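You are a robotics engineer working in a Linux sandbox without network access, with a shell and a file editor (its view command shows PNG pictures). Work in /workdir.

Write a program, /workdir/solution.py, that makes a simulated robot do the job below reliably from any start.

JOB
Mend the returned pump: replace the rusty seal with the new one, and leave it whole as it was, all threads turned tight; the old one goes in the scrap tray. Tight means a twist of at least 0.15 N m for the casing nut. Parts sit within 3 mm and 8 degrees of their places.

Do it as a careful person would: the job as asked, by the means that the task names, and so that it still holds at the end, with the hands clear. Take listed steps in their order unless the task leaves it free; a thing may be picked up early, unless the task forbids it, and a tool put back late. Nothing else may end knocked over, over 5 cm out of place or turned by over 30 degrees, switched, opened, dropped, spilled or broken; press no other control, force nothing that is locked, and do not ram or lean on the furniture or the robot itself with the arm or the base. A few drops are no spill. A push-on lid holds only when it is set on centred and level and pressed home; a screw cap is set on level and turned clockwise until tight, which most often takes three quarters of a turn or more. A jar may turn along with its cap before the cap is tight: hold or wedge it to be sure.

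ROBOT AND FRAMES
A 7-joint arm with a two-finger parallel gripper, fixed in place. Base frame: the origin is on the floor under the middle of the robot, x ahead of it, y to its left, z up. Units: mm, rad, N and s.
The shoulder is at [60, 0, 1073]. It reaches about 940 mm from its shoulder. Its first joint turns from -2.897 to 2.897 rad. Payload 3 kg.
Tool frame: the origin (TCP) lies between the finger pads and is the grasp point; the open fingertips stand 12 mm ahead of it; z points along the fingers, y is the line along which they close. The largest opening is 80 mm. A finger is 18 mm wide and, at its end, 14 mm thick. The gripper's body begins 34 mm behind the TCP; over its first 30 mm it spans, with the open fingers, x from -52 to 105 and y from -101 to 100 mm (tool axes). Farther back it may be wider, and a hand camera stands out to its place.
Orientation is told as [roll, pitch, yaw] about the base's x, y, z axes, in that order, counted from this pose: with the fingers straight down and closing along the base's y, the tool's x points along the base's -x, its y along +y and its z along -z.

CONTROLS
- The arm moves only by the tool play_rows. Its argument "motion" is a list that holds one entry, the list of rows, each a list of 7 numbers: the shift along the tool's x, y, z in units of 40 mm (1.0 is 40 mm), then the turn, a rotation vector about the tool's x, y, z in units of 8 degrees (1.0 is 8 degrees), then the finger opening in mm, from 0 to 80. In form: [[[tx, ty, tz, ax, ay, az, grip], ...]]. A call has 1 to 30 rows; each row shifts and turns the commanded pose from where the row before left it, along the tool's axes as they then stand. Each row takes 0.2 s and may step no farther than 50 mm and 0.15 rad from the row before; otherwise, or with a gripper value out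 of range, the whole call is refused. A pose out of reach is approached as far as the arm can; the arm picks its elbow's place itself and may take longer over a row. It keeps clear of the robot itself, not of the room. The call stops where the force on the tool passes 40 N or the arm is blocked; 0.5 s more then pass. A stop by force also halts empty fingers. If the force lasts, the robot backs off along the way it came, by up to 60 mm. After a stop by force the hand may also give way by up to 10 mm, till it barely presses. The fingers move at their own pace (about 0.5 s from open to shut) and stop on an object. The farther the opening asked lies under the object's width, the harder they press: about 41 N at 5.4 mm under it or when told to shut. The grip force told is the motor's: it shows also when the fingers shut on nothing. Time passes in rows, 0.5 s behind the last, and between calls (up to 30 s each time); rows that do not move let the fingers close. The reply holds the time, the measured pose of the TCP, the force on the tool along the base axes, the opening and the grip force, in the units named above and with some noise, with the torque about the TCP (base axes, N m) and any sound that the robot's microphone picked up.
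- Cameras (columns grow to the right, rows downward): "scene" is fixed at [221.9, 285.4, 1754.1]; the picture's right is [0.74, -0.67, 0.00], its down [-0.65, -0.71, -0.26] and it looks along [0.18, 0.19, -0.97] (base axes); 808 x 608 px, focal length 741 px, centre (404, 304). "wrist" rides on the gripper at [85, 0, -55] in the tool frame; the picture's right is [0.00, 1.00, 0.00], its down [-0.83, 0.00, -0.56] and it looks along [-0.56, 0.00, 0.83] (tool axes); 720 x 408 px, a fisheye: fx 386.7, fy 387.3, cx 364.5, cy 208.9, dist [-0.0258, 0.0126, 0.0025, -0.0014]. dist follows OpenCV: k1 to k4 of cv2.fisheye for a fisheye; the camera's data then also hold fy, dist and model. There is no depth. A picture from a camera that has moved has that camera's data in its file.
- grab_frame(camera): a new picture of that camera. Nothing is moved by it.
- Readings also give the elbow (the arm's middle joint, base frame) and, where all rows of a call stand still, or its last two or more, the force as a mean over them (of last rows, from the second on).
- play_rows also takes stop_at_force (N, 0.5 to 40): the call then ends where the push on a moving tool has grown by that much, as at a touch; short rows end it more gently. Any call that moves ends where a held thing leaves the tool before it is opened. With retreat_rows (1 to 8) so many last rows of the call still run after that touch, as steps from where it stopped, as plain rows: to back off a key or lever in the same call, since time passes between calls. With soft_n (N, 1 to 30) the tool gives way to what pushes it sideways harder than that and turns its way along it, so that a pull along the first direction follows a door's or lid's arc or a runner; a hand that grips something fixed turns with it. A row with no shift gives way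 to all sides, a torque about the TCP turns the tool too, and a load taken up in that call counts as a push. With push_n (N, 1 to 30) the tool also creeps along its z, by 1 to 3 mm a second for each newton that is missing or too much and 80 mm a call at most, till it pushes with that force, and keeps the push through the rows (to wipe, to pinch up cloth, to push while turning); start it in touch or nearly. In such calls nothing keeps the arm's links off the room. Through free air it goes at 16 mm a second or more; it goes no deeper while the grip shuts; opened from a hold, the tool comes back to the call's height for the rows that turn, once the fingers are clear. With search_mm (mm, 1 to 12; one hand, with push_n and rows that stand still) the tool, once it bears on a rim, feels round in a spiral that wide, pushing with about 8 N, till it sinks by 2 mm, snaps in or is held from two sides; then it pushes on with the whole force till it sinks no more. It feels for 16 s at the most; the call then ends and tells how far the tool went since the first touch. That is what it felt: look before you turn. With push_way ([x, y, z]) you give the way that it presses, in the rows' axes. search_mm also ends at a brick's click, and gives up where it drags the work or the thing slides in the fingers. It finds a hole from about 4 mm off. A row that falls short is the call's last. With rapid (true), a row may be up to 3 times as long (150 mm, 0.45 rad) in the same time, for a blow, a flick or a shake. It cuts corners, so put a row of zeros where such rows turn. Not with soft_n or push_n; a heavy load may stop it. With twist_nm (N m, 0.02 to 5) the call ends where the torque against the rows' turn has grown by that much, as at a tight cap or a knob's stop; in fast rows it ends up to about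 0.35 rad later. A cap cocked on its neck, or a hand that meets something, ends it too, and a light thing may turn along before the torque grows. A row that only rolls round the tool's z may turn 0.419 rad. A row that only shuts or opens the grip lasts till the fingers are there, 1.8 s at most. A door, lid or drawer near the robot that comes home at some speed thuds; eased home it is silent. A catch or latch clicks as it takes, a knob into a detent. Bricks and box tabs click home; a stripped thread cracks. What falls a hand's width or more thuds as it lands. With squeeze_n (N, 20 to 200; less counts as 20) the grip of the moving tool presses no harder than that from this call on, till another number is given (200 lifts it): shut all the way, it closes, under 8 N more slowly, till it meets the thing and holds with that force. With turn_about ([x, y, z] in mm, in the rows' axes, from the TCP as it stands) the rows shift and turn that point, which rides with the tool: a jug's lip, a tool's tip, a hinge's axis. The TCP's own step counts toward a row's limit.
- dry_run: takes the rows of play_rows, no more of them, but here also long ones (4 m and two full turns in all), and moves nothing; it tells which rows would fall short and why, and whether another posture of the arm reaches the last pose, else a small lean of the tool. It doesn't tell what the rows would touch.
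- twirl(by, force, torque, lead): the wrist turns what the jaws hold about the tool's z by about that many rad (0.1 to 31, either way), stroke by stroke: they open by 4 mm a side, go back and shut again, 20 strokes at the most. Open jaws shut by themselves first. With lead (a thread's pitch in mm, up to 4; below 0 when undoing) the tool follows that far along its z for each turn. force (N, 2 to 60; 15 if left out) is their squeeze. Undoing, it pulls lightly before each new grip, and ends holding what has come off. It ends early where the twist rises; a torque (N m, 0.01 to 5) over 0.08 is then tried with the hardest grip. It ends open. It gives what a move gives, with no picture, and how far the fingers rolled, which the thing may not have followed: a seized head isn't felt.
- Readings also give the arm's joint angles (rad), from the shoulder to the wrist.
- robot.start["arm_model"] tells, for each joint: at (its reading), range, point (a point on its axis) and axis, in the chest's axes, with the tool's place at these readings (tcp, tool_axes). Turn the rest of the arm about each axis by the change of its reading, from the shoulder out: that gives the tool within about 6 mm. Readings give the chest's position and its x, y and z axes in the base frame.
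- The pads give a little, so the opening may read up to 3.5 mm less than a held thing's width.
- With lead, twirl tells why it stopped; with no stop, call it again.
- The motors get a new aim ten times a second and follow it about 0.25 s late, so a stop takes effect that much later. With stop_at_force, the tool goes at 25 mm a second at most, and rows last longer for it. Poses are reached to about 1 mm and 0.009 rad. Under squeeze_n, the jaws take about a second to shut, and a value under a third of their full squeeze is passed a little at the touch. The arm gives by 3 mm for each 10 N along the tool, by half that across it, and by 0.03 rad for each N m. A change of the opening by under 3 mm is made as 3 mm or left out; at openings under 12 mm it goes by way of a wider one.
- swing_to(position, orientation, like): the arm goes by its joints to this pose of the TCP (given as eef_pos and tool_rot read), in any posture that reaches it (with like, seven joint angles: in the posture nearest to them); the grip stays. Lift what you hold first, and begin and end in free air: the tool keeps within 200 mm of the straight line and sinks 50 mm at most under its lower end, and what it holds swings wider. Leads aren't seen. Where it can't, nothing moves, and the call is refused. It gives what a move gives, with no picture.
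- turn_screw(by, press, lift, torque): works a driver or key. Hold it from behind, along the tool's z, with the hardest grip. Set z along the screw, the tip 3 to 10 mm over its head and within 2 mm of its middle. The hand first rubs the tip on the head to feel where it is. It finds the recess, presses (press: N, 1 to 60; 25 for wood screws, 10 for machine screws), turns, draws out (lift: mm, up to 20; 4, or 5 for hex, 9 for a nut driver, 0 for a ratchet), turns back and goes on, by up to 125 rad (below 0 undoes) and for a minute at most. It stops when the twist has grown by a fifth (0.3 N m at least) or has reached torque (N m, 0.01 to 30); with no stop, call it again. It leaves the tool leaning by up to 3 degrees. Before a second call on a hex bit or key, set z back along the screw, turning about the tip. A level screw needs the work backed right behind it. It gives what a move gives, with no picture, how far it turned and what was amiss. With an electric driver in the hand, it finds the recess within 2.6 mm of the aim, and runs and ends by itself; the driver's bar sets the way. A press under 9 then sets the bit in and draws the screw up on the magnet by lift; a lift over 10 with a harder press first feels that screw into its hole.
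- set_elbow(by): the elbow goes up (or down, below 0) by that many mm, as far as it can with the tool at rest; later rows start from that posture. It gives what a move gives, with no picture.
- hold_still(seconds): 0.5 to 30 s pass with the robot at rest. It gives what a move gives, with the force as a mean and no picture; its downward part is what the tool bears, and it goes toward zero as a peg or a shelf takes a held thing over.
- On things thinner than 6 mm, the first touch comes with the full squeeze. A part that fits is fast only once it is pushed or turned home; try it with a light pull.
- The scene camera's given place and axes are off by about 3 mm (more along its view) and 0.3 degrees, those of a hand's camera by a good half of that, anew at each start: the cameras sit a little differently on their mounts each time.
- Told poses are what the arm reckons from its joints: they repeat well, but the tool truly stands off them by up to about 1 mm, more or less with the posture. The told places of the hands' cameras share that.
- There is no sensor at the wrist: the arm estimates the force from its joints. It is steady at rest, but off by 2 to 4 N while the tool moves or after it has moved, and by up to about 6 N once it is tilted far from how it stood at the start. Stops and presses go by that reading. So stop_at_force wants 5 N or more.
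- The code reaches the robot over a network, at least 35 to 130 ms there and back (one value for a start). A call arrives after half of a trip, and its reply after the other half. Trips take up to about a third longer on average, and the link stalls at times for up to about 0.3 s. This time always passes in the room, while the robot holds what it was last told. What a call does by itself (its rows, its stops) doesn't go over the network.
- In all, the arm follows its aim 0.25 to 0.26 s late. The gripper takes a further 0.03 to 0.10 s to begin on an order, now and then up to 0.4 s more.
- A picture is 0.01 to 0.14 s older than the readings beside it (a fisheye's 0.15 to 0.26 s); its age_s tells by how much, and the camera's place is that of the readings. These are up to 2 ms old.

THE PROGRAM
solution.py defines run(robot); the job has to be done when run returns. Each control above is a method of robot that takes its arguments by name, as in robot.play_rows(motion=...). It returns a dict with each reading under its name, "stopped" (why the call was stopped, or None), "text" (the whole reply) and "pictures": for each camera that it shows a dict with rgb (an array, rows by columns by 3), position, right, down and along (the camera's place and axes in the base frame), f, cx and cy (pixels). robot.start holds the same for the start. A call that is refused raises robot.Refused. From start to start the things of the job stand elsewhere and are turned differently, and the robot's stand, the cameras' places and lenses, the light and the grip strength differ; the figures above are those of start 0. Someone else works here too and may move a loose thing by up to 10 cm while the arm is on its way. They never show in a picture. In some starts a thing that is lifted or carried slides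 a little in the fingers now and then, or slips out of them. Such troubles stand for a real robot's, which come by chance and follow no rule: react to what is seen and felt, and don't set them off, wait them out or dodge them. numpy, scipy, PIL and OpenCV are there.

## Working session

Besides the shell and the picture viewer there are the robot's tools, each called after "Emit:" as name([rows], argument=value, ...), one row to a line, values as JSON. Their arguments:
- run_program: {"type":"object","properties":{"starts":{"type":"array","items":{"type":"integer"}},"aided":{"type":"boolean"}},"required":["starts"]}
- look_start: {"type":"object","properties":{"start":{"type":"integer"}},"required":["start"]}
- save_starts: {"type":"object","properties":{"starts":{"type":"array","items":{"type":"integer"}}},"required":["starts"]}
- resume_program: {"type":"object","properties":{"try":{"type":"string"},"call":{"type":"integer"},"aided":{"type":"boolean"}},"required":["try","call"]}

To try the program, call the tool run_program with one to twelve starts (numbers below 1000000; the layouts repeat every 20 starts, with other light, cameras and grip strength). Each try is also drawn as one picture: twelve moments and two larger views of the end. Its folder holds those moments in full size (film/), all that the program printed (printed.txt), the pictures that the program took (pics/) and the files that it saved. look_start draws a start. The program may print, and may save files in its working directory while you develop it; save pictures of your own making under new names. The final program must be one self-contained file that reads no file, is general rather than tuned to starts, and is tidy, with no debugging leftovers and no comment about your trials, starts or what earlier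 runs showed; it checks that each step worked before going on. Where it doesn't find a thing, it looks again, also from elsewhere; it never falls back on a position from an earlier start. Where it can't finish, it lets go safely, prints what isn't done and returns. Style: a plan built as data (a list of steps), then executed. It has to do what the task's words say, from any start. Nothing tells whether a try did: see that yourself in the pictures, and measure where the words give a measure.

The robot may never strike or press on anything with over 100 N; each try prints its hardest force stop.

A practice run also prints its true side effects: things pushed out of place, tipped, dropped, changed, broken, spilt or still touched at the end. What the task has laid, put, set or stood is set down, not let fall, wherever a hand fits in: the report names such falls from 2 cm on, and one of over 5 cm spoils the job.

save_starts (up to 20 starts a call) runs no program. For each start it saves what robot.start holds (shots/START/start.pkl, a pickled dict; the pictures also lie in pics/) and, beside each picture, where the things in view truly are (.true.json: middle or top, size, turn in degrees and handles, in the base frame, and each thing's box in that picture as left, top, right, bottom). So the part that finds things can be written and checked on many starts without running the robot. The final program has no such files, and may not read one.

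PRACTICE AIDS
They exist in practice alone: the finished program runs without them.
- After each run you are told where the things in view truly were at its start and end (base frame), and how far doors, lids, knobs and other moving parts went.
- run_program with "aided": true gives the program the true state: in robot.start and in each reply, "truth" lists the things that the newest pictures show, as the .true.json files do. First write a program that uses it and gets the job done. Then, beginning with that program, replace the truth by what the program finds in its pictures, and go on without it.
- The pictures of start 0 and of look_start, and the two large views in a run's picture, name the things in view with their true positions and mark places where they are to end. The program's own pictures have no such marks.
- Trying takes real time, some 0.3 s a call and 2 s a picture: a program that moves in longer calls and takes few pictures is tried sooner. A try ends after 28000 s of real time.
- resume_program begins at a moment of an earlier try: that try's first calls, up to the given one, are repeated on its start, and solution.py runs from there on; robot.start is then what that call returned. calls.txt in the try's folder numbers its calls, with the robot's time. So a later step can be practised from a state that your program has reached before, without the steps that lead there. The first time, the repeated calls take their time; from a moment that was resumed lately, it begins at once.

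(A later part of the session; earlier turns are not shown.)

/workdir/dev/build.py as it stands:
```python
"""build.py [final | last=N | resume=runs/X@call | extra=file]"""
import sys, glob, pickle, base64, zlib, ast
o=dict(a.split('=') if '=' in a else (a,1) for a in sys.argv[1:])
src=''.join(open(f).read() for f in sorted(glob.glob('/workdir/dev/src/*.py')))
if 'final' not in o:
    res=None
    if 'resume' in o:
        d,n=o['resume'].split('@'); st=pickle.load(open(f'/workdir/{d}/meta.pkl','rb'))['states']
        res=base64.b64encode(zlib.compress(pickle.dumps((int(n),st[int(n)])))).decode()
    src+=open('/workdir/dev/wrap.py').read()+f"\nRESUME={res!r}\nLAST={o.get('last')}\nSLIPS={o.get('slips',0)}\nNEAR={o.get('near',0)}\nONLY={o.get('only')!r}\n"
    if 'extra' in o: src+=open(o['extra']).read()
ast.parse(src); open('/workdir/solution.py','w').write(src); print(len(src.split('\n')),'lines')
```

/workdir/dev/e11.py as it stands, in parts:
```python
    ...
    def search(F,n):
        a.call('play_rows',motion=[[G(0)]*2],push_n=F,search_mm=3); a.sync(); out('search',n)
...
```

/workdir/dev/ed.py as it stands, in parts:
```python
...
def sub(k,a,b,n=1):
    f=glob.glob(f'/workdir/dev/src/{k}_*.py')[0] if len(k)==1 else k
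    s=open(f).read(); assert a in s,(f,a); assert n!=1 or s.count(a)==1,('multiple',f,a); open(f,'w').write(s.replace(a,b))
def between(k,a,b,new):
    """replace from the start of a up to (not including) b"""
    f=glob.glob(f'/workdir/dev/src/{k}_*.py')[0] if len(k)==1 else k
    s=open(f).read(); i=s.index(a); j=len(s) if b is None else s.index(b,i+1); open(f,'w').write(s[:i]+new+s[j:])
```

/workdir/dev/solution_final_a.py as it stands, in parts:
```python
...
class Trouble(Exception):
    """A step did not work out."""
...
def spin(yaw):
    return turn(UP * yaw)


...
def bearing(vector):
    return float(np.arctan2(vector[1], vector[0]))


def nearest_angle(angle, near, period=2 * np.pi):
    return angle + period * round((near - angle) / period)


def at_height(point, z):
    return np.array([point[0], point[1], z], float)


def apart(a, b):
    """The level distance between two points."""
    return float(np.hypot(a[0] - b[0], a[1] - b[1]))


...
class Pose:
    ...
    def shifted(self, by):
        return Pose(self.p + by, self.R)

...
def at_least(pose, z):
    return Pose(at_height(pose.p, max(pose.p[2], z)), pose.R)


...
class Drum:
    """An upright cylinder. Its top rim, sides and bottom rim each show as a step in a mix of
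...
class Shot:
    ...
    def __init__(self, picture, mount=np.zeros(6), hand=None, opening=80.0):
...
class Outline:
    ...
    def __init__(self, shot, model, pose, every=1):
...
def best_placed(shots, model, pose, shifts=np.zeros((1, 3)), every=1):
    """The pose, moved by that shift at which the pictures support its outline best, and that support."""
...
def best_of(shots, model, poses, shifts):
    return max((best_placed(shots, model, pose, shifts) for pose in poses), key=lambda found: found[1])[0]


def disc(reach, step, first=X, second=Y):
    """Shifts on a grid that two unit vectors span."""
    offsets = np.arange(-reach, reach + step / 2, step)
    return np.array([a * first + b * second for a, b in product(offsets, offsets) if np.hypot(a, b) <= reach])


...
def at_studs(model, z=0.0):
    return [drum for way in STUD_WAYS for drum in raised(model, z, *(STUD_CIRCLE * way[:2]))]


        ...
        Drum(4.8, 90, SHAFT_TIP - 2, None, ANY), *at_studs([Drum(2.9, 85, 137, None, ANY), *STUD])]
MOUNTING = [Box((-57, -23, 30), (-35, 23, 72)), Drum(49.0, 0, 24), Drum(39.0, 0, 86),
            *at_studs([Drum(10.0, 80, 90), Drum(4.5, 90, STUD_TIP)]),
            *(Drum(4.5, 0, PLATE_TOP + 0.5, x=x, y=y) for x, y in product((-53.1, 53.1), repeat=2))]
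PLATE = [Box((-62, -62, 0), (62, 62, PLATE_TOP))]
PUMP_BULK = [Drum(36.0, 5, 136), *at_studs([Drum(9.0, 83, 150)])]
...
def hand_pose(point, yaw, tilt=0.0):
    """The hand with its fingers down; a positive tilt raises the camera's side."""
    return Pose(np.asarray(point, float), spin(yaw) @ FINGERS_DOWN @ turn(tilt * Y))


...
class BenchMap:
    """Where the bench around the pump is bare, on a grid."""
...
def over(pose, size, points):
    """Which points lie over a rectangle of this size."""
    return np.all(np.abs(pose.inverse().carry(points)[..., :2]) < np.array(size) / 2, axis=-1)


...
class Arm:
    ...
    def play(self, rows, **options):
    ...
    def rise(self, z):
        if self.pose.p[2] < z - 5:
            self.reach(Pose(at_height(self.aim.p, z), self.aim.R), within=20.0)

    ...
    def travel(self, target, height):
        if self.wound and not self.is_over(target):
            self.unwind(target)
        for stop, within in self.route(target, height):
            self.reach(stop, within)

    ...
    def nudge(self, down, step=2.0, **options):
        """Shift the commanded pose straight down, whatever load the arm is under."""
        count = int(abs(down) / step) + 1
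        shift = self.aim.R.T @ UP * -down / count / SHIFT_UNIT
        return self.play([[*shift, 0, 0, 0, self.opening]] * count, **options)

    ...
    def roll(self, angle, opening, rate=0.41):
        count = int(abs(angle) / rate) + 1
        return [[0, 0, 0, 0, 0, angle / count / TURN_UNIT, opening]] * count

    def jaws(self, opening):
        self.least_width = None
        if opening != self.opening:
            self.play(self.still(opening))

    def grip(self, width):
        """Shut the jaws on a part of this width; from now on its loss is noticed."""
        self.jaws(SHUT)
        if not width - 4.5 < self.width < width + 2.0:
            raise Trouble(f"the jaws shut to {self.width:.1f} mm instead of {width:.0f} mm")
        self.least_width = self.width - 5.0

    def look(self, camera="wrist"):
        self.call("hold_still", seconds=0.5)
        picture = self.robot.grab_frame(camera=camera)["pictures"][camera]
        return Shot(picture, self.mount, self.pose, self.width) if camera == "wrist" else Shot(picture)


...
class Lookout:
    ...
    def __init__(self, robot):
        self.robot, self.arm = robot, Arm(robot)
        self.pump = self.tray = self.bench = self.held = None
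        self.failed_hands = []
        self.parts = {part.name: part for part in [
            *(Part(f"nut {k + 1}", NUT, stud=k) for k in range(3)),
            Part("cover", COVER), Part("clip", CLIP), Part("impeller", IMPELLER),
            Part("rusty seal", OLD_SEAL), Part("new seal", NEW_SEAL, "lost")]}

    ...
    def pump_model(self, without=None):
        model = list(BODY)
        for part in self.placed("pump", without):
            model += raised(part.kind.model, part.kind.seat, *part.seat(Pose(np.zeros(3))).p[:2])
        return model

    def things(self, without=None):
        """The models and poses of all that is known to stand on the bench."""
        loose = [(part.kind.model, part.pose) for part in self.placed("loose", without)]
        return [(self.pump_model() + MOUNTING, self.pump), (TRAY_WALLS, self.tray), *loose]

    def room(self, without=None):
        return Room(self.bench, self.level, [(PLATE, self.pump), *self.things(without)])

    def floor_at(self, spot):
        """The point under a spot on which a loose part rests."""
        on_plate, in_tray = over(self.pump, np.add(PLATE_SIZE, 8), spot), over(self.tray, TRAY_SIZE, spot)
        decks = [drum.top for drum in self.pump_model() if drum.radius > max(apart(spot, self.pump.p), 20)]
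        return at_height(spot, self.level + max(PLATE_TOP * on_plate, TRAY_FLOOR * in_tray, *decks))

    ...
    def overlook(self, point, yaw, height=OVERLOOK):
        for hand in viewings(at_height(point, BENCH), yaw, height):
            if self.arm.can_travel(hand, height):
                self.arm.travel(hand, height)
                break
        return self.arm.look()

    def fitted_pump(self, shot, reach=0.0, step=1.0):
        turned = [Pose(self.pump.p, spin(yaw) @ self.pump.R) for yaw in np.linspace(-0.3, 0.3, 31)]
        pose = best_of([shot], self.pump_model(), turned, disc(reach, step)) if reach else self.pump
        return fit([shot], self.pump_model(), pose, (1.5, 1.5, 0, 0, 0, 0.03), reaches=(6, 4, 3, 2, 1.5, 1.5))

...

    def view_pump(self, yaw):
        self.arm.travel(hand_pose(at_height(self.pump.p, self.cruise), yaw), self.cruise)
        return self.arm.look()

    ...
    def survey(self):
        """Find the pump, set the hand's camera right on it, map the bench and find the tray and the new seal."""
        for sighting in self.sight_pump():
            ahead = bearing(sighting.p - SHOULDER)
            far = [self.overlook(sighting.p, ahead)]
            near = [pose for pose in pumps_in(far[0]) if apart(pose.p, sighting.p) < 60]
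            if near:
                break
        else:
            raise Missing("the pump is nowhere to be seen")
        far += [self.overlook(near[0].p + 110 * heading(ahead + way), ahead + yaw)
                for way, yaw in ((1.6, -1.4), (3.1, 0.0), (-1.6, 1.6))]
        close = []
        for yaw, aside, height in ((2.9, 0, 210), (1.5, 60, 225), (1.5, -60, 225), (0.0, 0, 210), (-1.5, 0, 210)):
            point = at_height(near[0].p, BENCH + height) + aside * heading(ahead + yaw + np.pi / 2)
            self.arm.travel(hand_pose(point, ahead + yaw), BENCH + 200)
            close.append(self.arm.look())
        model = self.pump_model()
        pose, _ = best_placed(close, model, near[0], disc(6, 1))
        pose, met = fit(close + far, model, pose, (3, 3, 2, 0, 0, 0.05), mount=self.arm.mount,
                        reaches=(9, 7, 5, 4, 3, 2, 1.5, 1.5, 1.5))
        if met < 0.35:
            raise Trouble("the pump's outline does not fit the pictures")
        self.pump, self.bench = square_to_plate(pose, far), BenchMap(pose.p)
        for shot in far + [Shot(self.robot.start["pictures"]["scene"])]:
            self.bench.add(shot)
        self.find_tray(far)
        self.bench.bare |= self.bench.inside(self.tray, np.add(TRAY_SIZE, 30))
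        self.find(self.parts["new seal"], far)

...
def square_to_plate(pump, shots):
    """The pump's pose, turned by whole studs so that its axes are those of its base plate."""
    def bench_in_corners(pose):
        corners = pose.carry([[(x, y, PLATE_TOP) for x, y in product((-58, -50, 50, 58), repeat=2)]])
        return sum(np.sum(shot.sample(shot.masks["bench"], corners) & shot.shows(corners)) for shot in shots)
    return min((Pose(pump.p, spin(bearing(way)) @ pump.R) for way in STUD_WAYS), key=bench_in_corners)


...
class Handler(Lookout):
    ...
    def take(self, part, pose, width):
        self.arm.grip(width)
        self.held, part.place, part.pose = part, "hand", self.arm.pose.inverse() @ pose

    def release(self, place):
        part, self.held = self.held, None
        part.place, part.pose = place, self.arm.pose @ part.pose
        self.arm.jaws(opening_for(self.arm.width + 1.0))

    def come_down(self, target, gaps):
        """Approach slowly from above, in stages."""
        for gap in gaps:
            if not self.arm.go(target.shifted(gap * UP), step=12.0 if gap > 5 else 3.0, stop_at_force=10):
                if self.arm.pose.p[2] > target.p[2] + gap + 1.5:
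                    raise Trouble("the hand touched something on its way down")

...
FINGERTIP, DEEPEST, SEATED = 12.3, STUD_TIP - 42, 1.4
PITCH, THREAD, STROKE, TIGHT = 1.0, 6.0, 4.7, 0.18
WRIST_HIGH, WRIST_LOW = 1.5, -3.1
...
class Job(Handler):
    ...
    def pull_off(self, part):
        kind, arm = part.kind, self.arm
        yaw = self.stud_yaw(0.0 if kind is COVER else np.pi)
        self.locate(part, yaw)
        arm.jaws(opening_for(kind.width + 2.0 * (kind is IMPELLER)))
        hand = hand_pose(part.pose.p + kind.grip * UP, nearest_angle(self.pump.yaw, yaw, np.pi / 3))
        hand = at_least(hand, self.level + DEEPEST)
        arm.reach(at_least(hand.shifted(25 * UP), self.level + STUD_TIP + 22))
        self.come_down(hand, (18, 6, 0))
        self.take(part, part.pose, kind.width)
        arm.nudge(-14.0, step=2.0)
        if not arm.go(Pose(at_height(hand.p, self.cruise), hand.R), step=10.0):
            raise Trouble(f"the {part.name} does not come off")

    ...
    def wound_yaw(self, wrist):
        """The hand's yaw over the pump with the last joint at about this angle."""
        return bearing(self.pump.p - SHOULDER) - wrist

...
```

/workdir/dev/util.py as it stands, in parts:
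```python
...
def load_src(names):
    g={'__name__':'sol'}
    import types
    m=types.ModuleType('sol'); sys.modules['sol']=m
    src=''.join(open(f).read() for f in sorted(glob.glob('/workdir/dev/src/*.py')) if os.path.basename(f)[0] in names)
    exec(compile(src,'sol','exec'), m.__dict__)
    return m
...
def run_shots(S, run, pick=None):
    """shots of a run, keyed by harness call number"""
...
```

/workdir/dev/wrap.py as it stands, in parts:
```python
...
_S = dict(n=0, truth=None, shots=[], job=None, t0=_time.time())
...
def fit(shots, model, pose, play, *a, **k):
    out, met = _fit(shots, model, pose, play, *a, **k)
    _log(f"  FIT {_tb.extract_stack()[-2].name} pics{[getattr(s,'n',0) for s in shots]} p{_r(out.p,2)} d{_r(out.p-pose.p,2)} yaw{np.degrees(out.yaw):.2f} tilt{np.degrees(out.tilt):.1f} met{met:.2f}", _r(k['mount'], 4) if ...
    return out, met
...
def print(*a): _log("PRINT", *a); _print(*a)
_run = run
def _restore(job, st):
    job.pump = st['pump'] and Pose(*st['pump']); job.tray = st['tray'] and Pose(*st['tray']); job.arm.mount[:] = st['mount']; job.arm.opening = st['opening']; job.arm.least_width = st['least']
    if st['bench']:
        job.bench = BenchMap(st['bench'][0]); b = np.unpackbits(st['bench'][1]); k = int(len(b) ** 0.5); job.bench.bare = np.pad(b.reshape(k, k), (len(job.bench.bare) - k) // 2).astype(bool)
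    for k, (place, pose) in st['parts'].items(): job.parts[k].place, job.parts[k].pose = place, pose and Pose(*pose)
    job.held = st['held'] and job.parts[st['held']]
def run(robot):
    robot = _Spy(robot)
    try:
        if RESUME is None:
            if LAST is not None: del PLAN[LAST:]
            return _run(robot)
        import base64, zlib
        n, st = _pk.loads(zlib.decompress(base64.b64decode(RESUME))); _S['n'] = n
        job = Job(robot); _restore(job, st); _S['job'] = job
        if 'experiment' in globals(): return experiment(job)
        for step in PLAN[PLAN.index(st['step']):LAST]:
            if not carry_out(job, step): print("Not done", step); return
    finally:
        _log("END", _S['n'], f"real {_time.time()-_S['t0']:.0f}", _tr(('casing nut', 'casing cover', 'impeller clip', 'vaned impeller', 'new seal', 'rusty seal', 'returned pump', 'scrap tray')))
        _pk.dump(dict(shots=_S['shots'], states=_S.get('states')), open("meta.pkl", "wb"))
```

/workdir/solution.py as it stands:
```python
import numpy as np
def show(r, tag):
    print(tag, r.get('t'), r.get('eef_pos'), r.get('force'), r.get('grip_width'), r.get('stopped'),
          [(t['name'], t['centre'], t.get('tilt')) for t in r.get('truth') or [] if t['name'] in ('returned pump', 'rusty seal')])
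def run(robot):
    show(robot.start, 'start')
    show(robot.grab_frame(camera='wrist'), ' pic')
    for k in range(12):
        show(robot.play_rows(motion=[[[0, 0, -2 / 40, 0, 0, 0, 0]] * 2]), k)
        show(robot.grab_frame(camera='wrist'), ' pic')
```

```bash
cd /workdir && python3 - <<'EOF'
import glob,re
for f in sorted(glob.glob('runs/0[23]*/log.txt')):
    L=open(f).read().split('\n'); step=''
    for i,l in enumerate(L):
        if l.startswith('STEP'): step=l[:40]
        m=re.search(r' p\[([^\]]*)\].* F\[([^\]]*)\]',l)
        if m:
            z=float(m.group(1).split(',')[2]); fz=float(m.group(2).split(',')[2])
            if fz<-16 or (fz<-8 and z>900): print(f[5:17],step,l[:22],z,fz,re.search(r' w\S+',l).group(0))
EOF
grep -h -A2 "<take cover" runs/035_start8[02]/log.txt | cut -c1-150
cat > dev/t32.py <<'EOF'
from util import *
import re
from multiprocessing import Pool
S=load_src('abcdefgh')
def one(run):
    log=open(f'/workdir/runs/{run}/log.txt').read()
    ns=sorted({int(n) for n in re.findall(r'FIT fitted_pump pics\[(\d+)\]',log)})
    sh,meta=run_shots(S,run,set(ns)); out=[]
    for n,s in sh.items():
        d=s.d; job=S.Job.__new__(S.Job)
        class R: start=dict(grip_width=80,eef_pos=[0,0,0],tool_rot=[0,0,0])
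        job.__init__(R)
        for k,(place,pose) in d['parts'].items():
            job.parts[k].place,job.parts[k].pose=place,pose and S.Pose(*pose)
            if place=='hand': s.in_front=[(job.parts[k].kind.model,s.hand@job.parts[k].pose)]
        p0=S.Pose(*d['pump']); job.pump=p0
        ref,met=job.fitted_pump(s)
        row=[]
        for off in (0,4,-8,14,-16):
            job.pump=S.Pose(p0.p,S.spin(np.radians(off))@p0.R)
            r=[job.fitted_pump(s,reach) for reach in (0.0,4.0)]
            row.append([(np.degrees(S.nearest_angle(q.yaw-ref.yaw,0)),m,S.best_placed([s],job.pump_model(),q)[1],S.apart(q.p,ref.p)) for q,m in r])
        out.append((run,n,d['step'],np.array(row)))
    return out
if __name__=='__main__':
    runs=[os.path.basename(r) for r in sorted(glob.glob('/workdir/runs/03[568]_*'))]
    with Pool(os.cpu_count()) as P: res=sum(P.map(one,runs),[])
    pickle.dump(res,open('t32.pkl','wb'))
EOF
nproc; cd dev; OMP_NUM_THREADS=1 timeout 560 python3 t32.py
```

```text
023_start15/ STEP ('pull_off', 'cover') call 136 real   #147 rows8  t339.1 p 906.6 -8.7  w25.9/23.5
023_start6/l STEP ('pull_off', 'cover') call 128 real   #140 rows7  t314.6 p 973.7 -8.7  w25.9/36.3
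026_start15/ STEP ('take_off', 'cover') call 139 real   #152 rows7  t344.1 p 974.4 -8.2  w25.9/23.2
029_start6/l STEP ('fit_cover', 'cover') call 530 rea   #573 rows4  t951.3 p 974.3 -8.5  w25.9/36.0
038_start62/ STEP ('scrap', 'rusty seal') call 273 re   #288 rows8  t545.8 p 858.6 -16.6  w23.8/29.9
 <take cover hand [0.6,-0.5,60.81] tilt0.2 | casing cover:[390,475,862]/y-44/t0 returned pump:[381,466,818]/y-44/t0
  #149 rows8  t328.9 p[381.5,466.0,903.7] a[0.2,0.2,-0.6] r[0.002,-0.002,0.81] F[0.2,-0.8,-3.6] m0.17 w25.8/28.7 q[0.44,0.54,0.33] e1348  
  #150 rows8  t331.0 p[380.9,465.5,974.5] a[-0.3,-0.2,-0.5] r[0.002,-0.002,0.81] F[-0.4,-1.8,-3.1] m0.18 w25.8/28.7 q[0.4,0.58,0.26] e1369  
--
 <take cover hand [-0.23,-0.36,60.76] tilt0.2 | casing cover:[262,685,772]/y-44/t0 returned pump:[381,467,818]/y-44/t0
  #445 rows3  t697.3 p[254.0,675.5,825.0] a[-0.5,-0.4,-0.1] r[-0.003,0.0,0.799] F[0.5,-1.7,-3.0] m0.23 w25.8/28.9 q[0.85,0.55,0.79] e1220  
  #446 rows4  t698.9 p[254.6,675.4,975.0] a[0.3,-0.4,0.0] r[-0.005,0.0,0.798] F[-0.2,-0.5,-3.0] m0.06 w25.8/29.0 q[0.8,0.64,0.72] e1281  
--
 <take cover hand [-0.03,-0.01,61.09] tilt0.1 | casing cover:[532,404,862]/y-45/t0 returned pump:[523,396,818]/y-44/t0
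  #150 rows8  t331.4 p[523.5,395.5,903.4] a[-0.2,0.4,-0.0] r[0.0,0.002,0.801] F[-0.5,-1.4,-4.2] m0.0 w25.8/40.1 q[0.71,0.0,-0.1] e1333  
  #151 rows8  t333.6 p[524.0,395.3,974.1] a[0.5,0.2,-0.9] r[0.0,0.002,0.801] F[-0.1,-0.8,-3.9] m-0.01 w25.8/39.9 q[0.7,0.01,-0.09] e1353  
--
 <take cover hand [0.25,-0.18,61.33] tilt0.2 | casing cover:[354,639,772]/y-45/t0 returned pump:[524,396,818]/y-44/t0
  #401 rows3  t641.5 p[346.5,630.3,823.5] a[0.2,0.1,-0.7] r[0.0,0.0,0.787] F[1.7,1.1,-4.3] m0.05 w25.8/40.4 q[0.89,0.3,0.52] e1241  
  #402 rows4  t642.9 p[346.3,630.2,973.8] a[-0.1,-0.0,-1.2] r[0.002,-0.002,0.787] F[0.3,-0.4,0.7] m-0.14 w0.0/29.4 q[0.85,0.36,0.48] e1300 STOP stoppe
--
 <take cover hand [0.19,-0.42,61.46] tilt0.1 | casing cover:[352,640,772]/y-45/t0 returned pump:[524,396,818]/y-44/t0
  #440 rows3  t706.3 p[344.8,630.5,824.3] a[0.1,-0.4,0.1] r[-0.002,0.0,0.792] F[-0.8,0.0,-3.4] m-0.05 w25.8/40.2 q[0.87,0.32,0.54] e1241  
  #441 rows4  t707.7 p[344.7,630.3,974.5] a[-0.0,-0.4,-0.5] r[-0.002,0.002,0.79] F[-0.2,1.0,-4.0] m-0.06 w25.8/40.0 q[0.83,0.38,0.49] e1300  
2
```

```bash
cd /workdir/dev && ls -la t32.pkl && python3 - <<'EOF'
import pickle,numpy as np
res=pickle.load(open('t32.pkl','rb')); A=np.array([r[3] for r in res]); print(A.shape)
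np.set_printoptions(precision=2,suppress=True,linewidth=200)
for k,off in enumerate((0,4,-8,14,-16)):
    p,s=A[:,k,0],A[:,k,1]
    pw,sw=abs(p[:,0])>1.5,abs(s[:,0])>1.5
    print(off,'plain wrong',pw.sum(),'search wrong',sw.sum(),'both',(pw&sw).sum())
    if (pw&~sw).any(): print('   gain met',np.percentile((s[:,1]-p[:,1])[pw&~sw],[0,5,50]),'support',np.percentile((s[:,2]-p[:,2])[pw&~sw],[0,5,50]))
    if (~pw&sw).any(): print('   spurious gain met',(s[:,1]-p[:,1])[~pw&sw],'support',(s[:,2]-p[:,2])[~pw&sw])
    if (~pw&~sw).any(): print('   both right: gain',np.percentile((s[:,2]-p[:,2])[~pw&~sw],[0,5,50,95,100]),'dyaw',np.percentile(abs(s[:,0])[~pw&~sw],[50,95,100]),'dpos',np.percentile(abs(s[:,3])[~pw&~sw],[50,95,100]))
for r in res:
    if (abs(r[3][:,1,0])>1.5).any(): print(r[:3],r[3][:,1,0],r[3][:,1,2],r[3][0,0,1:3])
EOF
```

```text
ls: cannot access 't32.pkl': No such file or directory
```

```bash
cd /workdir/dev && sed -i "s/for off in (0,4,-8,14,-16)/for off in (0,-7,14)/; s/03\[568\]_\*')))\]/03[56]_*')))][::2]/" t32.py && grep -n "runs=\|for off" t32.py && (OMP_NUM_THREADS=1 OPENBLAS_NUM_THREADS=1 python3 t32.py > t32.out 2>&1 &) ; cat ed.py; grep -n "SHUT" src/*.py
```

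```text
19:        for off in (0,-7,14):
26:    runs=[os.path.basename(r) for r in sorted(glob.glob('/workdir/runs/03[568]_*'))]
import glob
def sub(k,a,b,n=1):
    f=glob.glob(f'/workdir/dev/src/{k}_*.py')[0] if len(k)==1 else k
    s=open(f).read(); assert a in s,(f,a); assert n!=1 or s.count(a)==1,('multiple',f,a); open(f,'w').write(s.replace(a,b))
def between(k,a,b,new):
    """replace from the start of a up to (not including) b"""
    f=glob.glob(f'/workdir/dev/src/{k}_*.py')[0] if len(k)==1 else k
    s=open(f).read(); i=s.index(a); j=len(s) if b is None else s.index(b,i+1); open(f,'w').write(s[:i]+new+s[j:])
src/e_arm.py:5:SHIFT_UNIT, TURN_UNIT, SHUT = 40.0, np.radians(8.0), 0.0
src/e_arm.py:167:        self.jaws(SHUT)
src/h_job.py:177:        rows = (arm.rows_to(hand_pose(point, hand_yaw(arm.aim))) + arm.still(SHUT) + arm.roll(angle, SHUT)
src/h_job.py:206:            arm.jaws(SHUT)
src/h_job.py:207:            arm.play(arm.roll(-STROKE, SHUT))
```

```bash
cd /workdir/dev && python3 - <<'EOF'
from ed import *
sub('e','''SHIFT_UNIT, TURN_UNIT, SHUT = 40.0, np.radians(8.0), 0.0
GIVE = 0.3
''','''SHIFT_UNIT, TURN_UNIT = 40.0, np.radians(8.0)
SHUT = 12.0     # wider than the shaft, by which jaws that lose a part would else lift the whole pump
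FULL_SQUEEZE, GIVE = 5.4, 0.3
''')
sub('e','''        self.jaws(SHUT)
''','''        self.jaws(SHUT if width > SHUT + FULL_SQUEEZE else 0.0)
''')
sub('e','self.least_width = self.width - 5.0','self.least_width = max(self.width - 5.0, (self.width + self.opening) / 2)')
sub('h','''        self.take(part, part.pose, kind.width)
        arm.nudge(-14.0, step=2.0)
        if not arm.go(Pose(at_height(hand.p, self.cruise), hand.R), step=10.0):
''','''        idle = arm.lifting_force
        self.take(part, part.pose, kind.width)
        arm.nudge(-14.0, step=2.0)
        if not arm.go(at_least(hand, self.cruise), step=10.0) or idle - arm.lifting_force > HEAVIEST:
            arm.go(hand, step=3.0)
            self.release("pump")
''')
sub('h','''PITCH, THREAD''','''HEAVIEST = 13.0     # N; a greater load is the pump itself
PITCH, THREAD''')
EOF
sleep 420; cat t32.out; ls -la t32.pkl
```

```text
-rw-r--r-- 1 agent agent 126833 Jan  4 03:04 t32.pkl
```

```bash
cd /workdir/dev && cat > t33.py <<'EOF'
import pickle,numpy as np
res=pickle.load(open('t32.pkl','rb')); A=np.array([r[3] for r in res]); print(A.shape)
np.set_printoptions(precision=2,suppress=True,linewidth=200)
for k,off in enumerate((0,-7,14)):
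    p,s=A[:,k,0],A[:,k,1]
    pw,sw=abs(p[:,0])>1.5,abs(s[:,0])>1.5
    print(off,'plain wrong',pw.sum(),'search wrong',sw.sum(),'both',(pw&sw).sum())
    if (pw&~sw).any(): print('   gain met',np.percentile((s[:,1]-p[:,1])[pw&~sw],[0,5,50]),'support',np.percentile((s[:,2]-p[:,2])[pw&~sw],[0,5,50]))
    if (~pw&sw).any(): print('   spurious gain met',(s[:,1]-p[:,1])[~pw&sw],'support',(s[:,2]-p[:,2])[~pw&sw])
    if (~pw&~sw).any(): print('   both right: gain',np.percentile((s[:,2]-p[:,2])[~pw&~sw],[0,5,50,95,100]),'met gain',np.percentile((s[:,1]-p[:,1])[~pw&~sw],[0,5,50,95,100]),'dyaw',np.percentile(abs(s[:,0])[~pw&~sw],[50,95,100]),'dpos',np.percentile(abs(s[:,3])[~pw&~sw],[50,95,100]))
bad=[r for r in res if (abs(r[3][:,1,0])>1.5).any()]
for r in bad[:20]: print(r[:3],r[3][:,1,0],r[3][:,1,2],r[3][0,0,1:3])
EOF
python3 t33.py
```

```text
(502, 3, 2, 4)
0 plain wrong 0 search wrong 0 both 0
   both right: gain [-0.43 -0.07  0.    0.07  0.22] met gain [-0.01 -0.    0.    0.    0.01] dyaw [0.   0.   0.01] dpos [0.   0.   0.01]
-7 plain wrong 495 search wrong 0 both 0
   gain met [0.08 0.12 0.19] support [37.38 46.66 77.35]
   both right: gain [-0.07 -0.07  0.11  0.2   0.22] met gain [-0.01 -0.    0.    0.    0.01] dyaw [0.01 0.01 0.01] dpos [0.   0.01 0.01]
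14 plain wrong 502 search wrong 0 both 0
   gain met [0.07 0.14 0.22] support [27.5  58.99 96.35]
```

```bash
cd /workdir/dev && grep -n "PLATE\b\|PLATE_SIZE\|MOUNTING" src/*.py; python3 - <<'EOF'
from ed import *
between('f','    def fitted_pump(','    def view_pump(','''    def fitted_pump(self, shot, reach, step):
        turned = [Pose(self.pump.p, spin(yaw) @ self.pump.R) for yaw in np.linspace(-0.4, 0.4, 41)]
        pose = best_of([shot], self.pump_model(), turned, disc(reach, step))
        return fit([shot], self.pump_model(), pose, (1.5, 1.5, 0, 0, 0, 0.03), reaches=(6, 4, 3, 2, 1.5, 1.5))

    def measure_pump(self, shot):
        """Correct the pose of the pump, which can turn in its cradle.
        If it is far off, find the pump again and have the step start over."""
        pose, met = self.fitted_pump(shot, 4.0, 1.0)
        if met < 0.25:
            pose, met = self.fitted_pump(self.overlook(self.pump.p, bearing(self.pump.p - SHOULDER)), 110.0, 2.5)
            self.pump = pose if met > SEEN else self.pump
            raise Trouble("the pump is not as it was")
        self.pump = pose

''')
between('c','MOUNTING = [','PLATE = [','''HOUSING = [Box((-57, -23, 30), (-35, 23, 72)), Drum(39.0, 0, 86),
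           *at_studs([Drum(10.0, 80, 90), Drum(4.5, 90, STUD_TIP)])]
CRADLE = [Drum(49.0, 0, 24), *(Drum(4.5, 0, PLATE_TOP + 0.5, x=x, y=y) for x, y in product((-53.1, 53.1), repeat=2))]
''')
sub('f','self.pump = self.tray = self.bench','self.pump = self.cradle = self.tray = self.bench')
sub('f','[(self.pump_model() + MOUNTING, self.pump), (TRAY_WALLS','[(self.pump_model() + HOUSING, self.pump), (CRADLE, self.cradle), (TRAY_WALLS')
sub('f','(PLATE, self.pump)','(PLATE, self.cradle)',2)
sub('f','over(self.pump, np.add(PLATE_SIZE','over(self.cradle, np.add(PLATE_SIZE')
sub('f','''        self.pump, self.bench = square_to_plate(pose, far), BenchMap(pose.p)
''','''        self.pump = self.cradle = square_to_plate(pose, far)
        self.bench = BenchMap(pose.p)
''')
EOF
grep -n "MOUNTING" src/*.py; cd ..; python3 dev/build.py final; awk 'length>120' solution.py; python3 dev/unused.py; grep -h "twirl" runs/038_start77/log.txt | cut -c1-420; grep "FIT fitted_pump" runs/038_start77/log.txt | tail -12 | cut -c1-150
```

```text
src/c_models.py:9:PLATE_SIZE, PLATE_TOP = (124.0, 124.0), 6.0
src/c_models.py:96:MOUNTING = [Box((-57, -23, 30), (-35, 23, 72)), Drum(49.0, 0, 24), Drum(39.0, 0, 86),
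src/c_models.py:99:PLATE = [Box((-62, -62, 0), (62, 62, PLATE_TOP))]
src/f_look.py:43:        return [(self.pump_model() + MOUNTING, self.pump), (TRAY_WALLS, self.tray), *loose]
src/f_look.py:46:        return Room(self.bench, self.level, [(PLATE, self.pump), *self.things(without)])
src/f_look.py:50:        on_plate, in_tray = over(self.pump, np.add(PLATE_SIZE, 8), spot), over(self.tray, TRAY_SIZE, spot)
src/f_look.py:183:                shot.in_front = self.things() + [(PLATE, self.pump)] * (colour in ("other", "dull"))
1764 lines
unused def run
bench 29; red 17; other 10; brass 5; blue 15; grey 6; rust 2; dull 4; silver 2; white 2; 
[]
  #943 twirl {'by': 4.0, 'lead': 1.0, 'force': 30, 'torque': 0.18} t1528.3 p[487.5,430.9,891.2] a[1.3,1.1,0.6] r[0.003,0.003,-2.39] F[2.2,0.5,2.1] m0.32 w32.9/0.2 q[0.68,0.11,-3.05] e1330 STOP the twist at the wrist rose to the torque asked for ['fingers rolled: 0.0', 'stopped: the twist at the wrist rose to the torque asked for']
  #999 twirl {'by': 4.0, 'lead': 1.0, 'force': 30, 'torque': 0.18} t1644.2 p[406.0,411.7,890.9] a[-1.0,1.7,0.3] r[0.0,0.007,-2.707] F[2.2,-0.2,1.0] m0.37 w32.9/0.0 q[0.67,0.2,-2.64] e1359 STOP the twist at the wrist rose to the torque asked for ['fingers rolled: 0.384', 'stopped: the twist at the wrist rose to the torque asked for']
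  #1166 twirl {'by': 4.0, 'lead': 1.0, 'force': 30, 'torque': 0.18} t1927.2 p[461.2,352.1,890.8] a[-1.4,1.8,0.2] r[-0.002,0.004,-2.376] F[3.3,-0.7,-0.4] m0.35 w32.9/0.1 q[0.36,0.36,-3.08] e1360 STOP the twist at the wrist rose to the torque asked for ['fingers rolled: 0.017', 'stopped: the twist at the wrist rose to the torque asked for']
  FIT fitted_pump pics[586] p[452.63,396.26,740.61] d[0.17,-0.08,0.0] yaw45.10 tilt0.0 met0.56 
  FIT fitted_pump pics[675] p[452.53,396.38,740.61] d[-0.1,0.13,0.0] yaw44.97 tilt0.0 met0.54 
  FIT fitted_pump pics[700] p[452.64,396.36,740.61] d[0.11,-0.02,0.0] yaw45.03 tilt0.0 met0.60 
  FIT fitted_pump pics[703] p[452.29,396.62,740.61] d[-0.35,0.26,0.0] yaw45.00 tilt0.0 met0.67 
  FIT fitted_pump pics[747] p[452.25,396.47,740.61] d[-0.04,-0.15,0.0] yaw44.94 tilt0.0 met0.66 
  FIT fitted_pump pics[782] p[452.43,396.06,740.61] d[0.18,-0.41,0.0] yaw44.72 tilt0.0 met0.45 
  FIT fitted_pump pics[921] p[452.47,396.09,740.61] d[0.03,0.04,0.0] yaw44.61 tilt0.0 met0.54 
  FIT fitted_pump pics[947] p[453.39,397.0,740.61] d[0.92,0.91,0.0] yaw44.62 tilt0.0 met0.55 
  FIT fitted_pump pics[964] p[453.42,397.1,740.61] d[0.03,0.1,0.0] yaw44.67 tilt0.0 met0.52 
  FIT fitted_pump pics[1003] p[452.98,396.36,740.61] d[-0.44,-0.74,0.0] yaw40.53 tilt0.0 met0.58 
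  FIT fitted_pump pics[1129] p[452.86,396.62,740.61] d[-0.12,0.25,0.0] yaw40.57 tilt0.0 met0.61 
  FIT fitted_pump pics[1170] p[451.69,397.17,740.61] d[-1.18,0.56,0.0] yaw38.05 tilt0.0 met0.62 
```

```bash
cd /workdir && sed -i "s/job.pump = st\['pump'\] and Pose(\*st\['pump'\])/job.pump = job.cradle = st['pump'] and Pose(*st['pump'])/" dev/wrap.py && python3 dev/build.py resume=runs/040_start504@194 && sed -n 205,214p runs/039_start504/calls.txt
```

```text
1885 lines
205 418.8 s play_rows
206 421.3 s play_rows
207 428.3 s play_rows
208 429.4 s hold_still
209 429.5 s grab_frame
210 434.3 s dry_run
211 436.2 s play_rows
212 439.6 s play_rows
213 440.7 s hold_still
214 440.8 s grab_frame
```

Emit:
resume_program(try="039_start504", call=214, aided=true)

```text
start 504: the program ran to its end; ended at 1265 s after 487 calls; force stops 0; side effects: none; picture: runs/042_start504/film.png
truly, at the start (base frame, mm): new seal middle [332.0, 614.0, 747.0], turned -94.0 degrees; casing cover middle [390.0, 475.0, 862.0], turned -45.0 degrees; casing nut middle [416.0, 501.0, 883.0], turned -45.0 degrees; casing nut middle [335.0, 479.0, 883.0], turned -45.0 degrees; casing nut middle [394.0, 420.0, 883.0], turned -45.0 degrees; scrap top [601.0, 403.0, 744.0], turned -45.0 degrees; returned pump middle [382.0, 467.0, 818.0], turned -45.0 degrees
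truly, at the end (base frame, mm): casing cover middle [390.0, 474.0, 862.0], turned -46.0 degrees; casing nut middle [416.0, 499.0, 883.0], turned 144.0 degrees; casing nut middle [335.0, 479.0, 883.0], turned 40.0 degrees; casing nut middle [393.0, 419.0, 883.0], turned 175.0 degrees; rusty seal middle [602.0, 404.0, 751.0], turned -90.0 degrees; scrap top [601.0, 403.0, 744.0], turned -45.0 degrees; returned pump middle [381.0, 466.0, 818.0], turned -46.0 degrees; scrap tray middle [601.0, 403.0, 754.0], turned -45.0 degrees
scrap rusty seal: the part slipped out of the fingers
fit_cover cover: the part slipped out of the fingers
fit_cover cover: the cover has shifted in the fingers
fit_cover cover: the part slipped out of the fingers
```

```bash
cd /workdir && sed -n '/<take rusty/,$p' runs/042_start504/log.txt | sed -E 's/ a\[[^]]*\] r\[[^]]*\]//; s/ q\[[^]]*\] e[0-9]*//' | cut -c1-200 | head -26; grep -B1 "<take" runs/042_start504/log.txt | grep -o " w[0-9./]*\|<take [a-z]* " | tr '\n' ' '; grep -B3 PRINT runs/042_start504/log.txt | sed -E 's/ a\[[^]]*\] r\[[^]]*\]//; s/ q\[[^]]*\] e[0-9]*//' | cut -c1-200; grep twirl runs/042_start504/log.txt | cut -c1-260
```

```text
 <take rusty seal hand [-0.6,0.02,19.22] tilt0.2 | rusty seal:[382,467,838]/y-45/t0 returned pump:[382,467,818]/y-45/t0
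  #208 rows8  t456.9 p[381.9,466.7,865.3] F[0.3,1.5,1.6] m-0.11 w12.0/0.1 STOP stopped in row 8: the held thing left the tool; the commanded pose is  
PRINT scrap rusty seal: the part slipped out of the fingers
  #209 rows2  t457.9 p[382.0,466.0,954.3] F[0.5,-0.3,0.1] m-0.1 w12.0/0.2  
  #210 rows1  t458.8 p[381.7,466.3,954.3] F[0.2,0.7,-0.2] m-0.12 w12.0/0.1  
  FIT height_on_pump pics[212] p[381.64,466.58,831.26] d[0.07,0.08,-0.13] yaw45.20 tilt0.0 met0.46 
 <height_on_pump=-0.83 rusty seal lost [381.71,467.31,846.08] tilt0.1 | rusty seal:[381,467,846]/y-45/t1 returned pump:[382,467,818]/y-45/t0
 <find rusty seal pump [381.71,467.31,846.08] tilt0.1 | rusty seal:[381,467,846]/y-45/t1 returned pump:[382,467,818]/y-45/t0
  #214 rows3  t461.3 p[381.8,465.7,1070.2] F[-0.3,1.0,0.1] m-0.08 w12.0/0.0  
  #215 rows10  t463.9 p[567.8,379.7,1070.2] F[-0.2,1.4,0.6] m0.11 w12.0/0.1  
  #218 rows10  t467.7 p[381.9,466.2,940.2] F[-0.2,-0.6,0.8] m0.09 w12.0/0.1  
  FIT fitted_pump pics[220] p[381.3,466.81,741.08] d[-0.27,0.32,0.0] yaw45.16 tilt0.0 met0.62 
  FIT height_on_pump pics[220] p[381.33,466.78,840.43] d[0.03,-0.03,0.34] yaw45.16 tilt0.0 met0.64 
 <height_on_pump=8.34 rusty seal pump [381.71,467.31,846.08] tilt0.1 | rusty seal:[381,467,846]/y-45/t1 returned pump:[382,467,818]/y-45/t0
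  #221 rows1  t470.4 p[381.6,466.6,940.7] F[-0.1,1.0,0.7] m0.08 w37.0/0.0  
  #222 rows1  t471.2 p[381.2,467.1,914.7] F[-0.4,1.0,0.5] m0.09 w37.0/0.0  
  #223 rows4 {'stop_at_force': 10} t473.3 p[380.9,467.1,876.8] F[-0.3,1.5,0.2] m0.03 w37.0/0.1  
  #224 rows1 {'stop_at_force': 10} t474.4 p[380.8,467.0,865.0] F[-0.4,1.7,1.3] m0.02 w37.0/0.1  
  #225 rows3 {'stop_at_force': 10} t475.6 p[381.8,466.9,859.4] F[0.5,0.8,0.3] m-0.01 w37.0/0.2  
  #226 rows1  t476.6 p[381.7,467.0,859.6] F[0.2,1.2,0.7] m0.01 w23.4/44.6  
 <take rusty seal hand [0.09,0.43,19.17] tilt0.1 | rusty seal:[381,467,846]/y-45/t1 returned pump:[382,467,818]/y-45/t0
  #227 rows8  t478.8 p[381.5,466.3,870.0] F[-0.7,1.1,-8.4] m-0.06 w23.4/44.6  
  #228 rows7  t480.8 p[381.7,466.6,939.9] F[-0.6,1.2,-0.2] m0.11 w23.4/45.2  
  #230 rows7  t483.2 p[602.5,402.8,939.8] F[-1.3,1.7,0.8] m0.01 w23.4/45.2  
  #231 rows4  t484.8 p[601.7,403.6,804.6] F[-0.6,1.0,0.1] m0.01 w23.4/45.2  
  #232 rows3 {'stop_at_force': 10} t486.4 p[602.2,403.0,778.6] F[-0.7,1.4,0.2] m-0.05 w23.4/45.5  
 w23.4/44.9 <take rusty   w23.4/44.6 <take rusty   w23.6/44.4 <take new   w54.3/44.9 <take impeller   w16.9/45.1 <take clip   w25.8/45.0 <take cover   w25.8/44.5 <take cover   w25.8/44.8 <take cover   w25.8/45.2 <take cover   w20.7/40.1 <take nut   w20.3/38.1 <take nut   w20.7/39.8 <take nut    #207 rows1  t454.6 p[381.8,465.9,851.3] F[-1.3,1.0,0.7] m0.01 w23.4/44.9  
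 <take rusty seal hand [-0.6,0.02,19.22] tilt0.2 | rusty seal:[382,467,838]/y-45/t0 returned pump:[382,467,818]/y-45/t0
  #208 rows8  t456.9 p[381.9,466.7,865.3] F[0.3,1.5,1.6] m-0.11 w12.0/0.1 STOP stopped in row 8: the held thing left the tool; the commanded pose is  
PRINT scrap rusty seal: the part slipped out of the fingers
--
  #420 rows3  t732.4 p[179.5,663.7,827.4] F[-1.6,1.6,-4.4] m-0.01 w25.8/44.7  
  #421 rows4  t733.6 p[179.4,663.2,922.8] F[-1.1,1.3,0.6] m-0.03 w11.8/0.2 STOP stopped in row 3: the held thing left the tool; the commanded pose is  
 <line_up cover hand [-0.03,0.16,61.03] tilt0.1 | casing cover:[189,673,772]/y-45/t0 returned pump:[382,467,818]/y-45/t0
PRINT fit_cover cover: the part slipped out of the fingers
--
  FIT measure_held pics[464] p[380.9,464.98,878.57] d[-0.38,-0.37,0.32] yaw45.88 tilt0.1 met0.20 
 <measure_held cover hand [0.33,0.77,61.15] tilt0.3 | casing cover:[390,474,906]/y-46/t0 returned pump:[382,467,818]/y-45/t0
 <line_up cover hand [0.33,0.77,61.15] tilt0.3 | casing cover:[390,474,906]/y-46/t0 returned pump:[382,467,818]/y-45/t0
PRINT fit_cover cover: the cover has shifted in the fingers
--
  #502 rows1  t861.8 p[304.0,663.9,801.9] F[-2.1,1.0,0.1] m-0.04 w25.8/44.8  
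 <take cover hand [0.17,0.37,60.84] tilt0.1 | casing cover:[312,672,772]/y-46/t0 returned pump:[382,467,818]/y-45/t0
  #503 rows3  t863.3 p[304.2,664.0,826.7] F[-0.5,1.5,0.0] m-0.04 w11.8/0.0 STOP stopped in row 3: the held thing left the tool; the commanded pose is  
PRINT fit_cover cover: the part slipped out of the fingers
  #590 twirl {'by': 4.0, 'lead': 1.0, 'force': 30, 'torque': 0.18} t1039.3 p[416.4,502.1,891.4] a[0.1,0.0,0.3] r[-0.002,-0.002,-1.656] F[-0.3,1.7,-1.2] m-0.03 w32.9/0.0 q[-0.12,1.28,-3.04] e1214 STOP the twist at the wrist rose to the torque asked for ['finger
  #634 twirl {'by': 4.0, 'lead': 1.0, 'force': 30, 'torque': 0.18} t1151.3 p[335.3,482.0,889.2] a[-1.6,0.9,-1.9] r[0.0,-0.002,-2.274] F[0.3,0.5,-0.3] m0.01 w33.8/0.1 q[0.73,0.32,-2.85] e1351 STOP the twist at the wrist rose to the torque asked for ['fingers ro
  #676 twirl {'by': 4.0, 'lead': 1.0, 'force': 30, 'torque': 0.18} t1260.1 p[393.4,420.5,891.4] a[2.1,-0.3,0.3] r[0.0,0.002,-2.417] F[0.3,1.1,0.1] m-0.07 w33.6/0.1 q[0.63,0.26,-2.89] e1359 STOP the twist at the wrist rose to the torque asked for ['fingers roll
```

```bash
cd /workdir && grep -h -B1 "<take nut" runs/036_start9[57]/log.txt | grep -o " w[0-9./]*" | tr '\n' ' '; echo; grep STEP runs/042_start504/log.txt | tail -2; tail -2 runs/042_start504/calls.txt; cat > dev/x3.py <<'EOF'
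def experiment(job):
    arm = job.arm
    def nut_yaw(part):
        arm.look()
        seat = part.seat(job.pump).p
        nut = min((t for t in _S['truth'] if t['name'] == 'casing nut'), key=lambda t: apart(t['centre'], seat))
        pump = [t for t in _S['truth'] if t['name'] in ('returned pump', 'casing cover')][0]
        return round(nut['yaw'] - pump['yaw'], 1)
    for name in NUTS:
        part = job.parts[name]
        grip = part.seat(job.pump).p + NUT.grip * UP
        hand = hand_pose(grip, job.wound_yaw(-1.5))
        arm.jaws(34.0); arm.travel(hand.shifted(40 * UP), job.cruise); job.come_down(hand, (8, 0)); arm.jaws(SHUT)
        y0 = nut_yaw(part); m0 = arm.state['moment'][2]; out = []
        for k in range(7):
            arm.play(arm.roll(0.012, SHUT)); y = nut_yaw(part)
            out.append((round(arm.state['moment'][2] - m0, 2), round(y - y0, 1)))
        print(name, out)
        arm.jaws(34.0); arm.rise(job.cruise)
EOF
python3 dev/build.py resume=runs/042_start504@$(grep STEP runs/042_start504/log.txt | tail -1 | sed -E 's/.*call ([0-9]+).*/\1/') extra=dev/x3.py
```

```text
 w20.5/44.1  w20.5/44.2  w20.9/43.9  w20.9/43.9  w20.5/44.2  w20.2/44.1  w20.5/43.2  w20.5/43.8  w20.7/43.3  w20.5/43.2  w20.5/43.3  w20.7/42.9 
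STEP ('screw_on', 'nut 3') call 638 real 1289
STEP ('withdraw',) call 680 real 1477
700 1263.3 s grab_frame
701 1265.1 s play_rows
1904 lines
```

```bash
cd /workdir && grep -h -B2 -A5 "<take nut" runs/042_start504/log.txt | grep -o " w[0-9./]*\|<take" | tr '\n' ' '; echo; grep -h -B2 -A5 "<take clip" runs/042_start504/log.txt | grep -o " w[0-9./]*\|<take" | tr '\n' ' '
```

```text
 w33.8/0.1  w20.7/40.1 <take  w20.7/40.0  w20.7/39.8  w20.7/39.7  w20.7/39.6  w32.9/0.0  w20.3/38.1 <take  w20.3/38.2  w20.3/38.4  w20.3/38.3  w20.3/37.8  w33.8/0.1  w20.7/39.8 <take  w20.7/40.3  w20.7/39.8  w20.7/40.0  w20.7/39.5 
 w29.6/0.0  w16.9/45.1 <take  w16.9/44.5  w16.9/45.3  w16.9/44.7  w16.9/45.5 
```

Emit:
resume_program(try="042_start504", call=700, aided=true)

```text
start 504: the program crashed; ended at 1256 s after 7 calls; force stops 1, the hardest at 45 N; side effects: rp casing on the floor; picture: runs/043_start504/film.png
truly, at the start (base frame, mm): new seal middle [332.0, 614.0, 747.0], turned -94.0 degrees; casing cover middle [390.0, 475.0, 862.0], turned -45.0 degrees; casing nut middle [416.0, 501.0, 883.0], turned -45.0 degrees; casing nut middle [335.0, 479.0, 883.0], turned -45.0 degrees; casing nut middle [394.0, 420.0, 883.0], turned -45.0 degrees; scrap top [601.0, 403.0, 744.0], turned -45.0 degrees; returned pump middle [382.0, 467.0, 818.0], turned -45.0 degrees
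truly, at the end (base frame, mm): new seal middle [383.0, 467.0, 838.0], turned -132.0 degrees; vaned impeller middle [529.0, 286.0, 745.0], turned -57.0 degrees; impeller clip middle [407.0, 612.0, 746.0], turned -103.0 degrees; casing nut middle [517.0, 540.0, 747.0], turned 145.0 degrees; casing nut middle [335.0, 473.0, 883.0], turned 152.0 degrees; casing nut middle [442.0, 327.0, 747.0], turned 61.0 degrees; rusty seal middle [600.0, 400.0, 751.0], turned -88.0 degrees; scrap top [601.0, 403.0, 744.0], turned -45.0 degrees; returned pump middle [383.0, 466.0, 818.0], turned -38.0 degrees; scrap tray middle [601.0, 403.0, 754.0], turned -45.0 degrees; seal change leaflet middle [624.0, 769.0, 873.0], turned -53.0 degrees
Traceback (most recent call last):
  File "solution.py", line 1873, in run
    if 'experiment' in globals(): return experiment(job)
                                         ~~~~~~~~~~^^^^^
  File "solution.py", line 1898, in experiment
    y0 = nut_yaw(part); m0 = arm.state['moment'][2]; out = []
  File "solution.py", line 1890, in nut_yaw
    nut = min((t for t in _S['truth'] if t['name'] == 'casing nut'), key=lambda t: apart(t['centre'], seat))
ValueError: min() iterable argument is empty
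```

```bash
cd /workdir/dev && python3 - <<'EOF'
from ed import *
sub('e','''SHIFT_UNIT, TURN_UNIT = 40.0, np.radians(8.0)
SHUT = 12.0     # wider than the shaft, by which jaws that lose a part would else lift the whole pump
''','''SHIFT_UNIT, TURN_UNIT = 40.0, np.radians(8.0)
SHUT, CLEAR_OF_SHAFT = 0.0, 12.0
''')
sub('e','''        """Shut the jaws on a part of this width; from now on its loss is noticed."""
        self.jaws(SHUT if width > SHUT + FULL_SQUEEZE else 0.0)
''','''        """Close the jaws on a part of this width; from now on its loss is noticed.
        Jaws that lose it stop short of the shaft and the studs, by which they would lift the whole pump."""
        self.jaws(CLEAR_OF_SHAFT if width > CLEAR_OF_SHAFT + FULL_SQUEEZE else SHUT)
''')
sub('wrap.py','''            return _run(robot)
''','''            _run(robot)
            if 'after' in globals(): after(_S['job'])
            return
''')
s=open('x3.py').read().replace('def experiment','def after').replace("""        nut = min((t for t in _S['truth'] if t['name'] == 'casing nut'), key=lambda t: apart(t['centre'], seat))
        pump = [t for t in _S['truth'] if t['name'] in ('returned pump', 'casing cover')][0]
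""","""        nut = next((t for t in _S['truth'] if t['name'] == 'casing nut' and apart(t['centre'], seat) < 10), dict(yaw=np.nan))
        pump = next((t for t in _S['truth'] if t['name'] in ('returned pump', 'casing cover')), dict(yaw=np.nan))
""")
open('x3.py','w').write(s)
EOF
cd ..; python3 dev/build.py extra=dev/x3.py
```

```text
1907 lines
```

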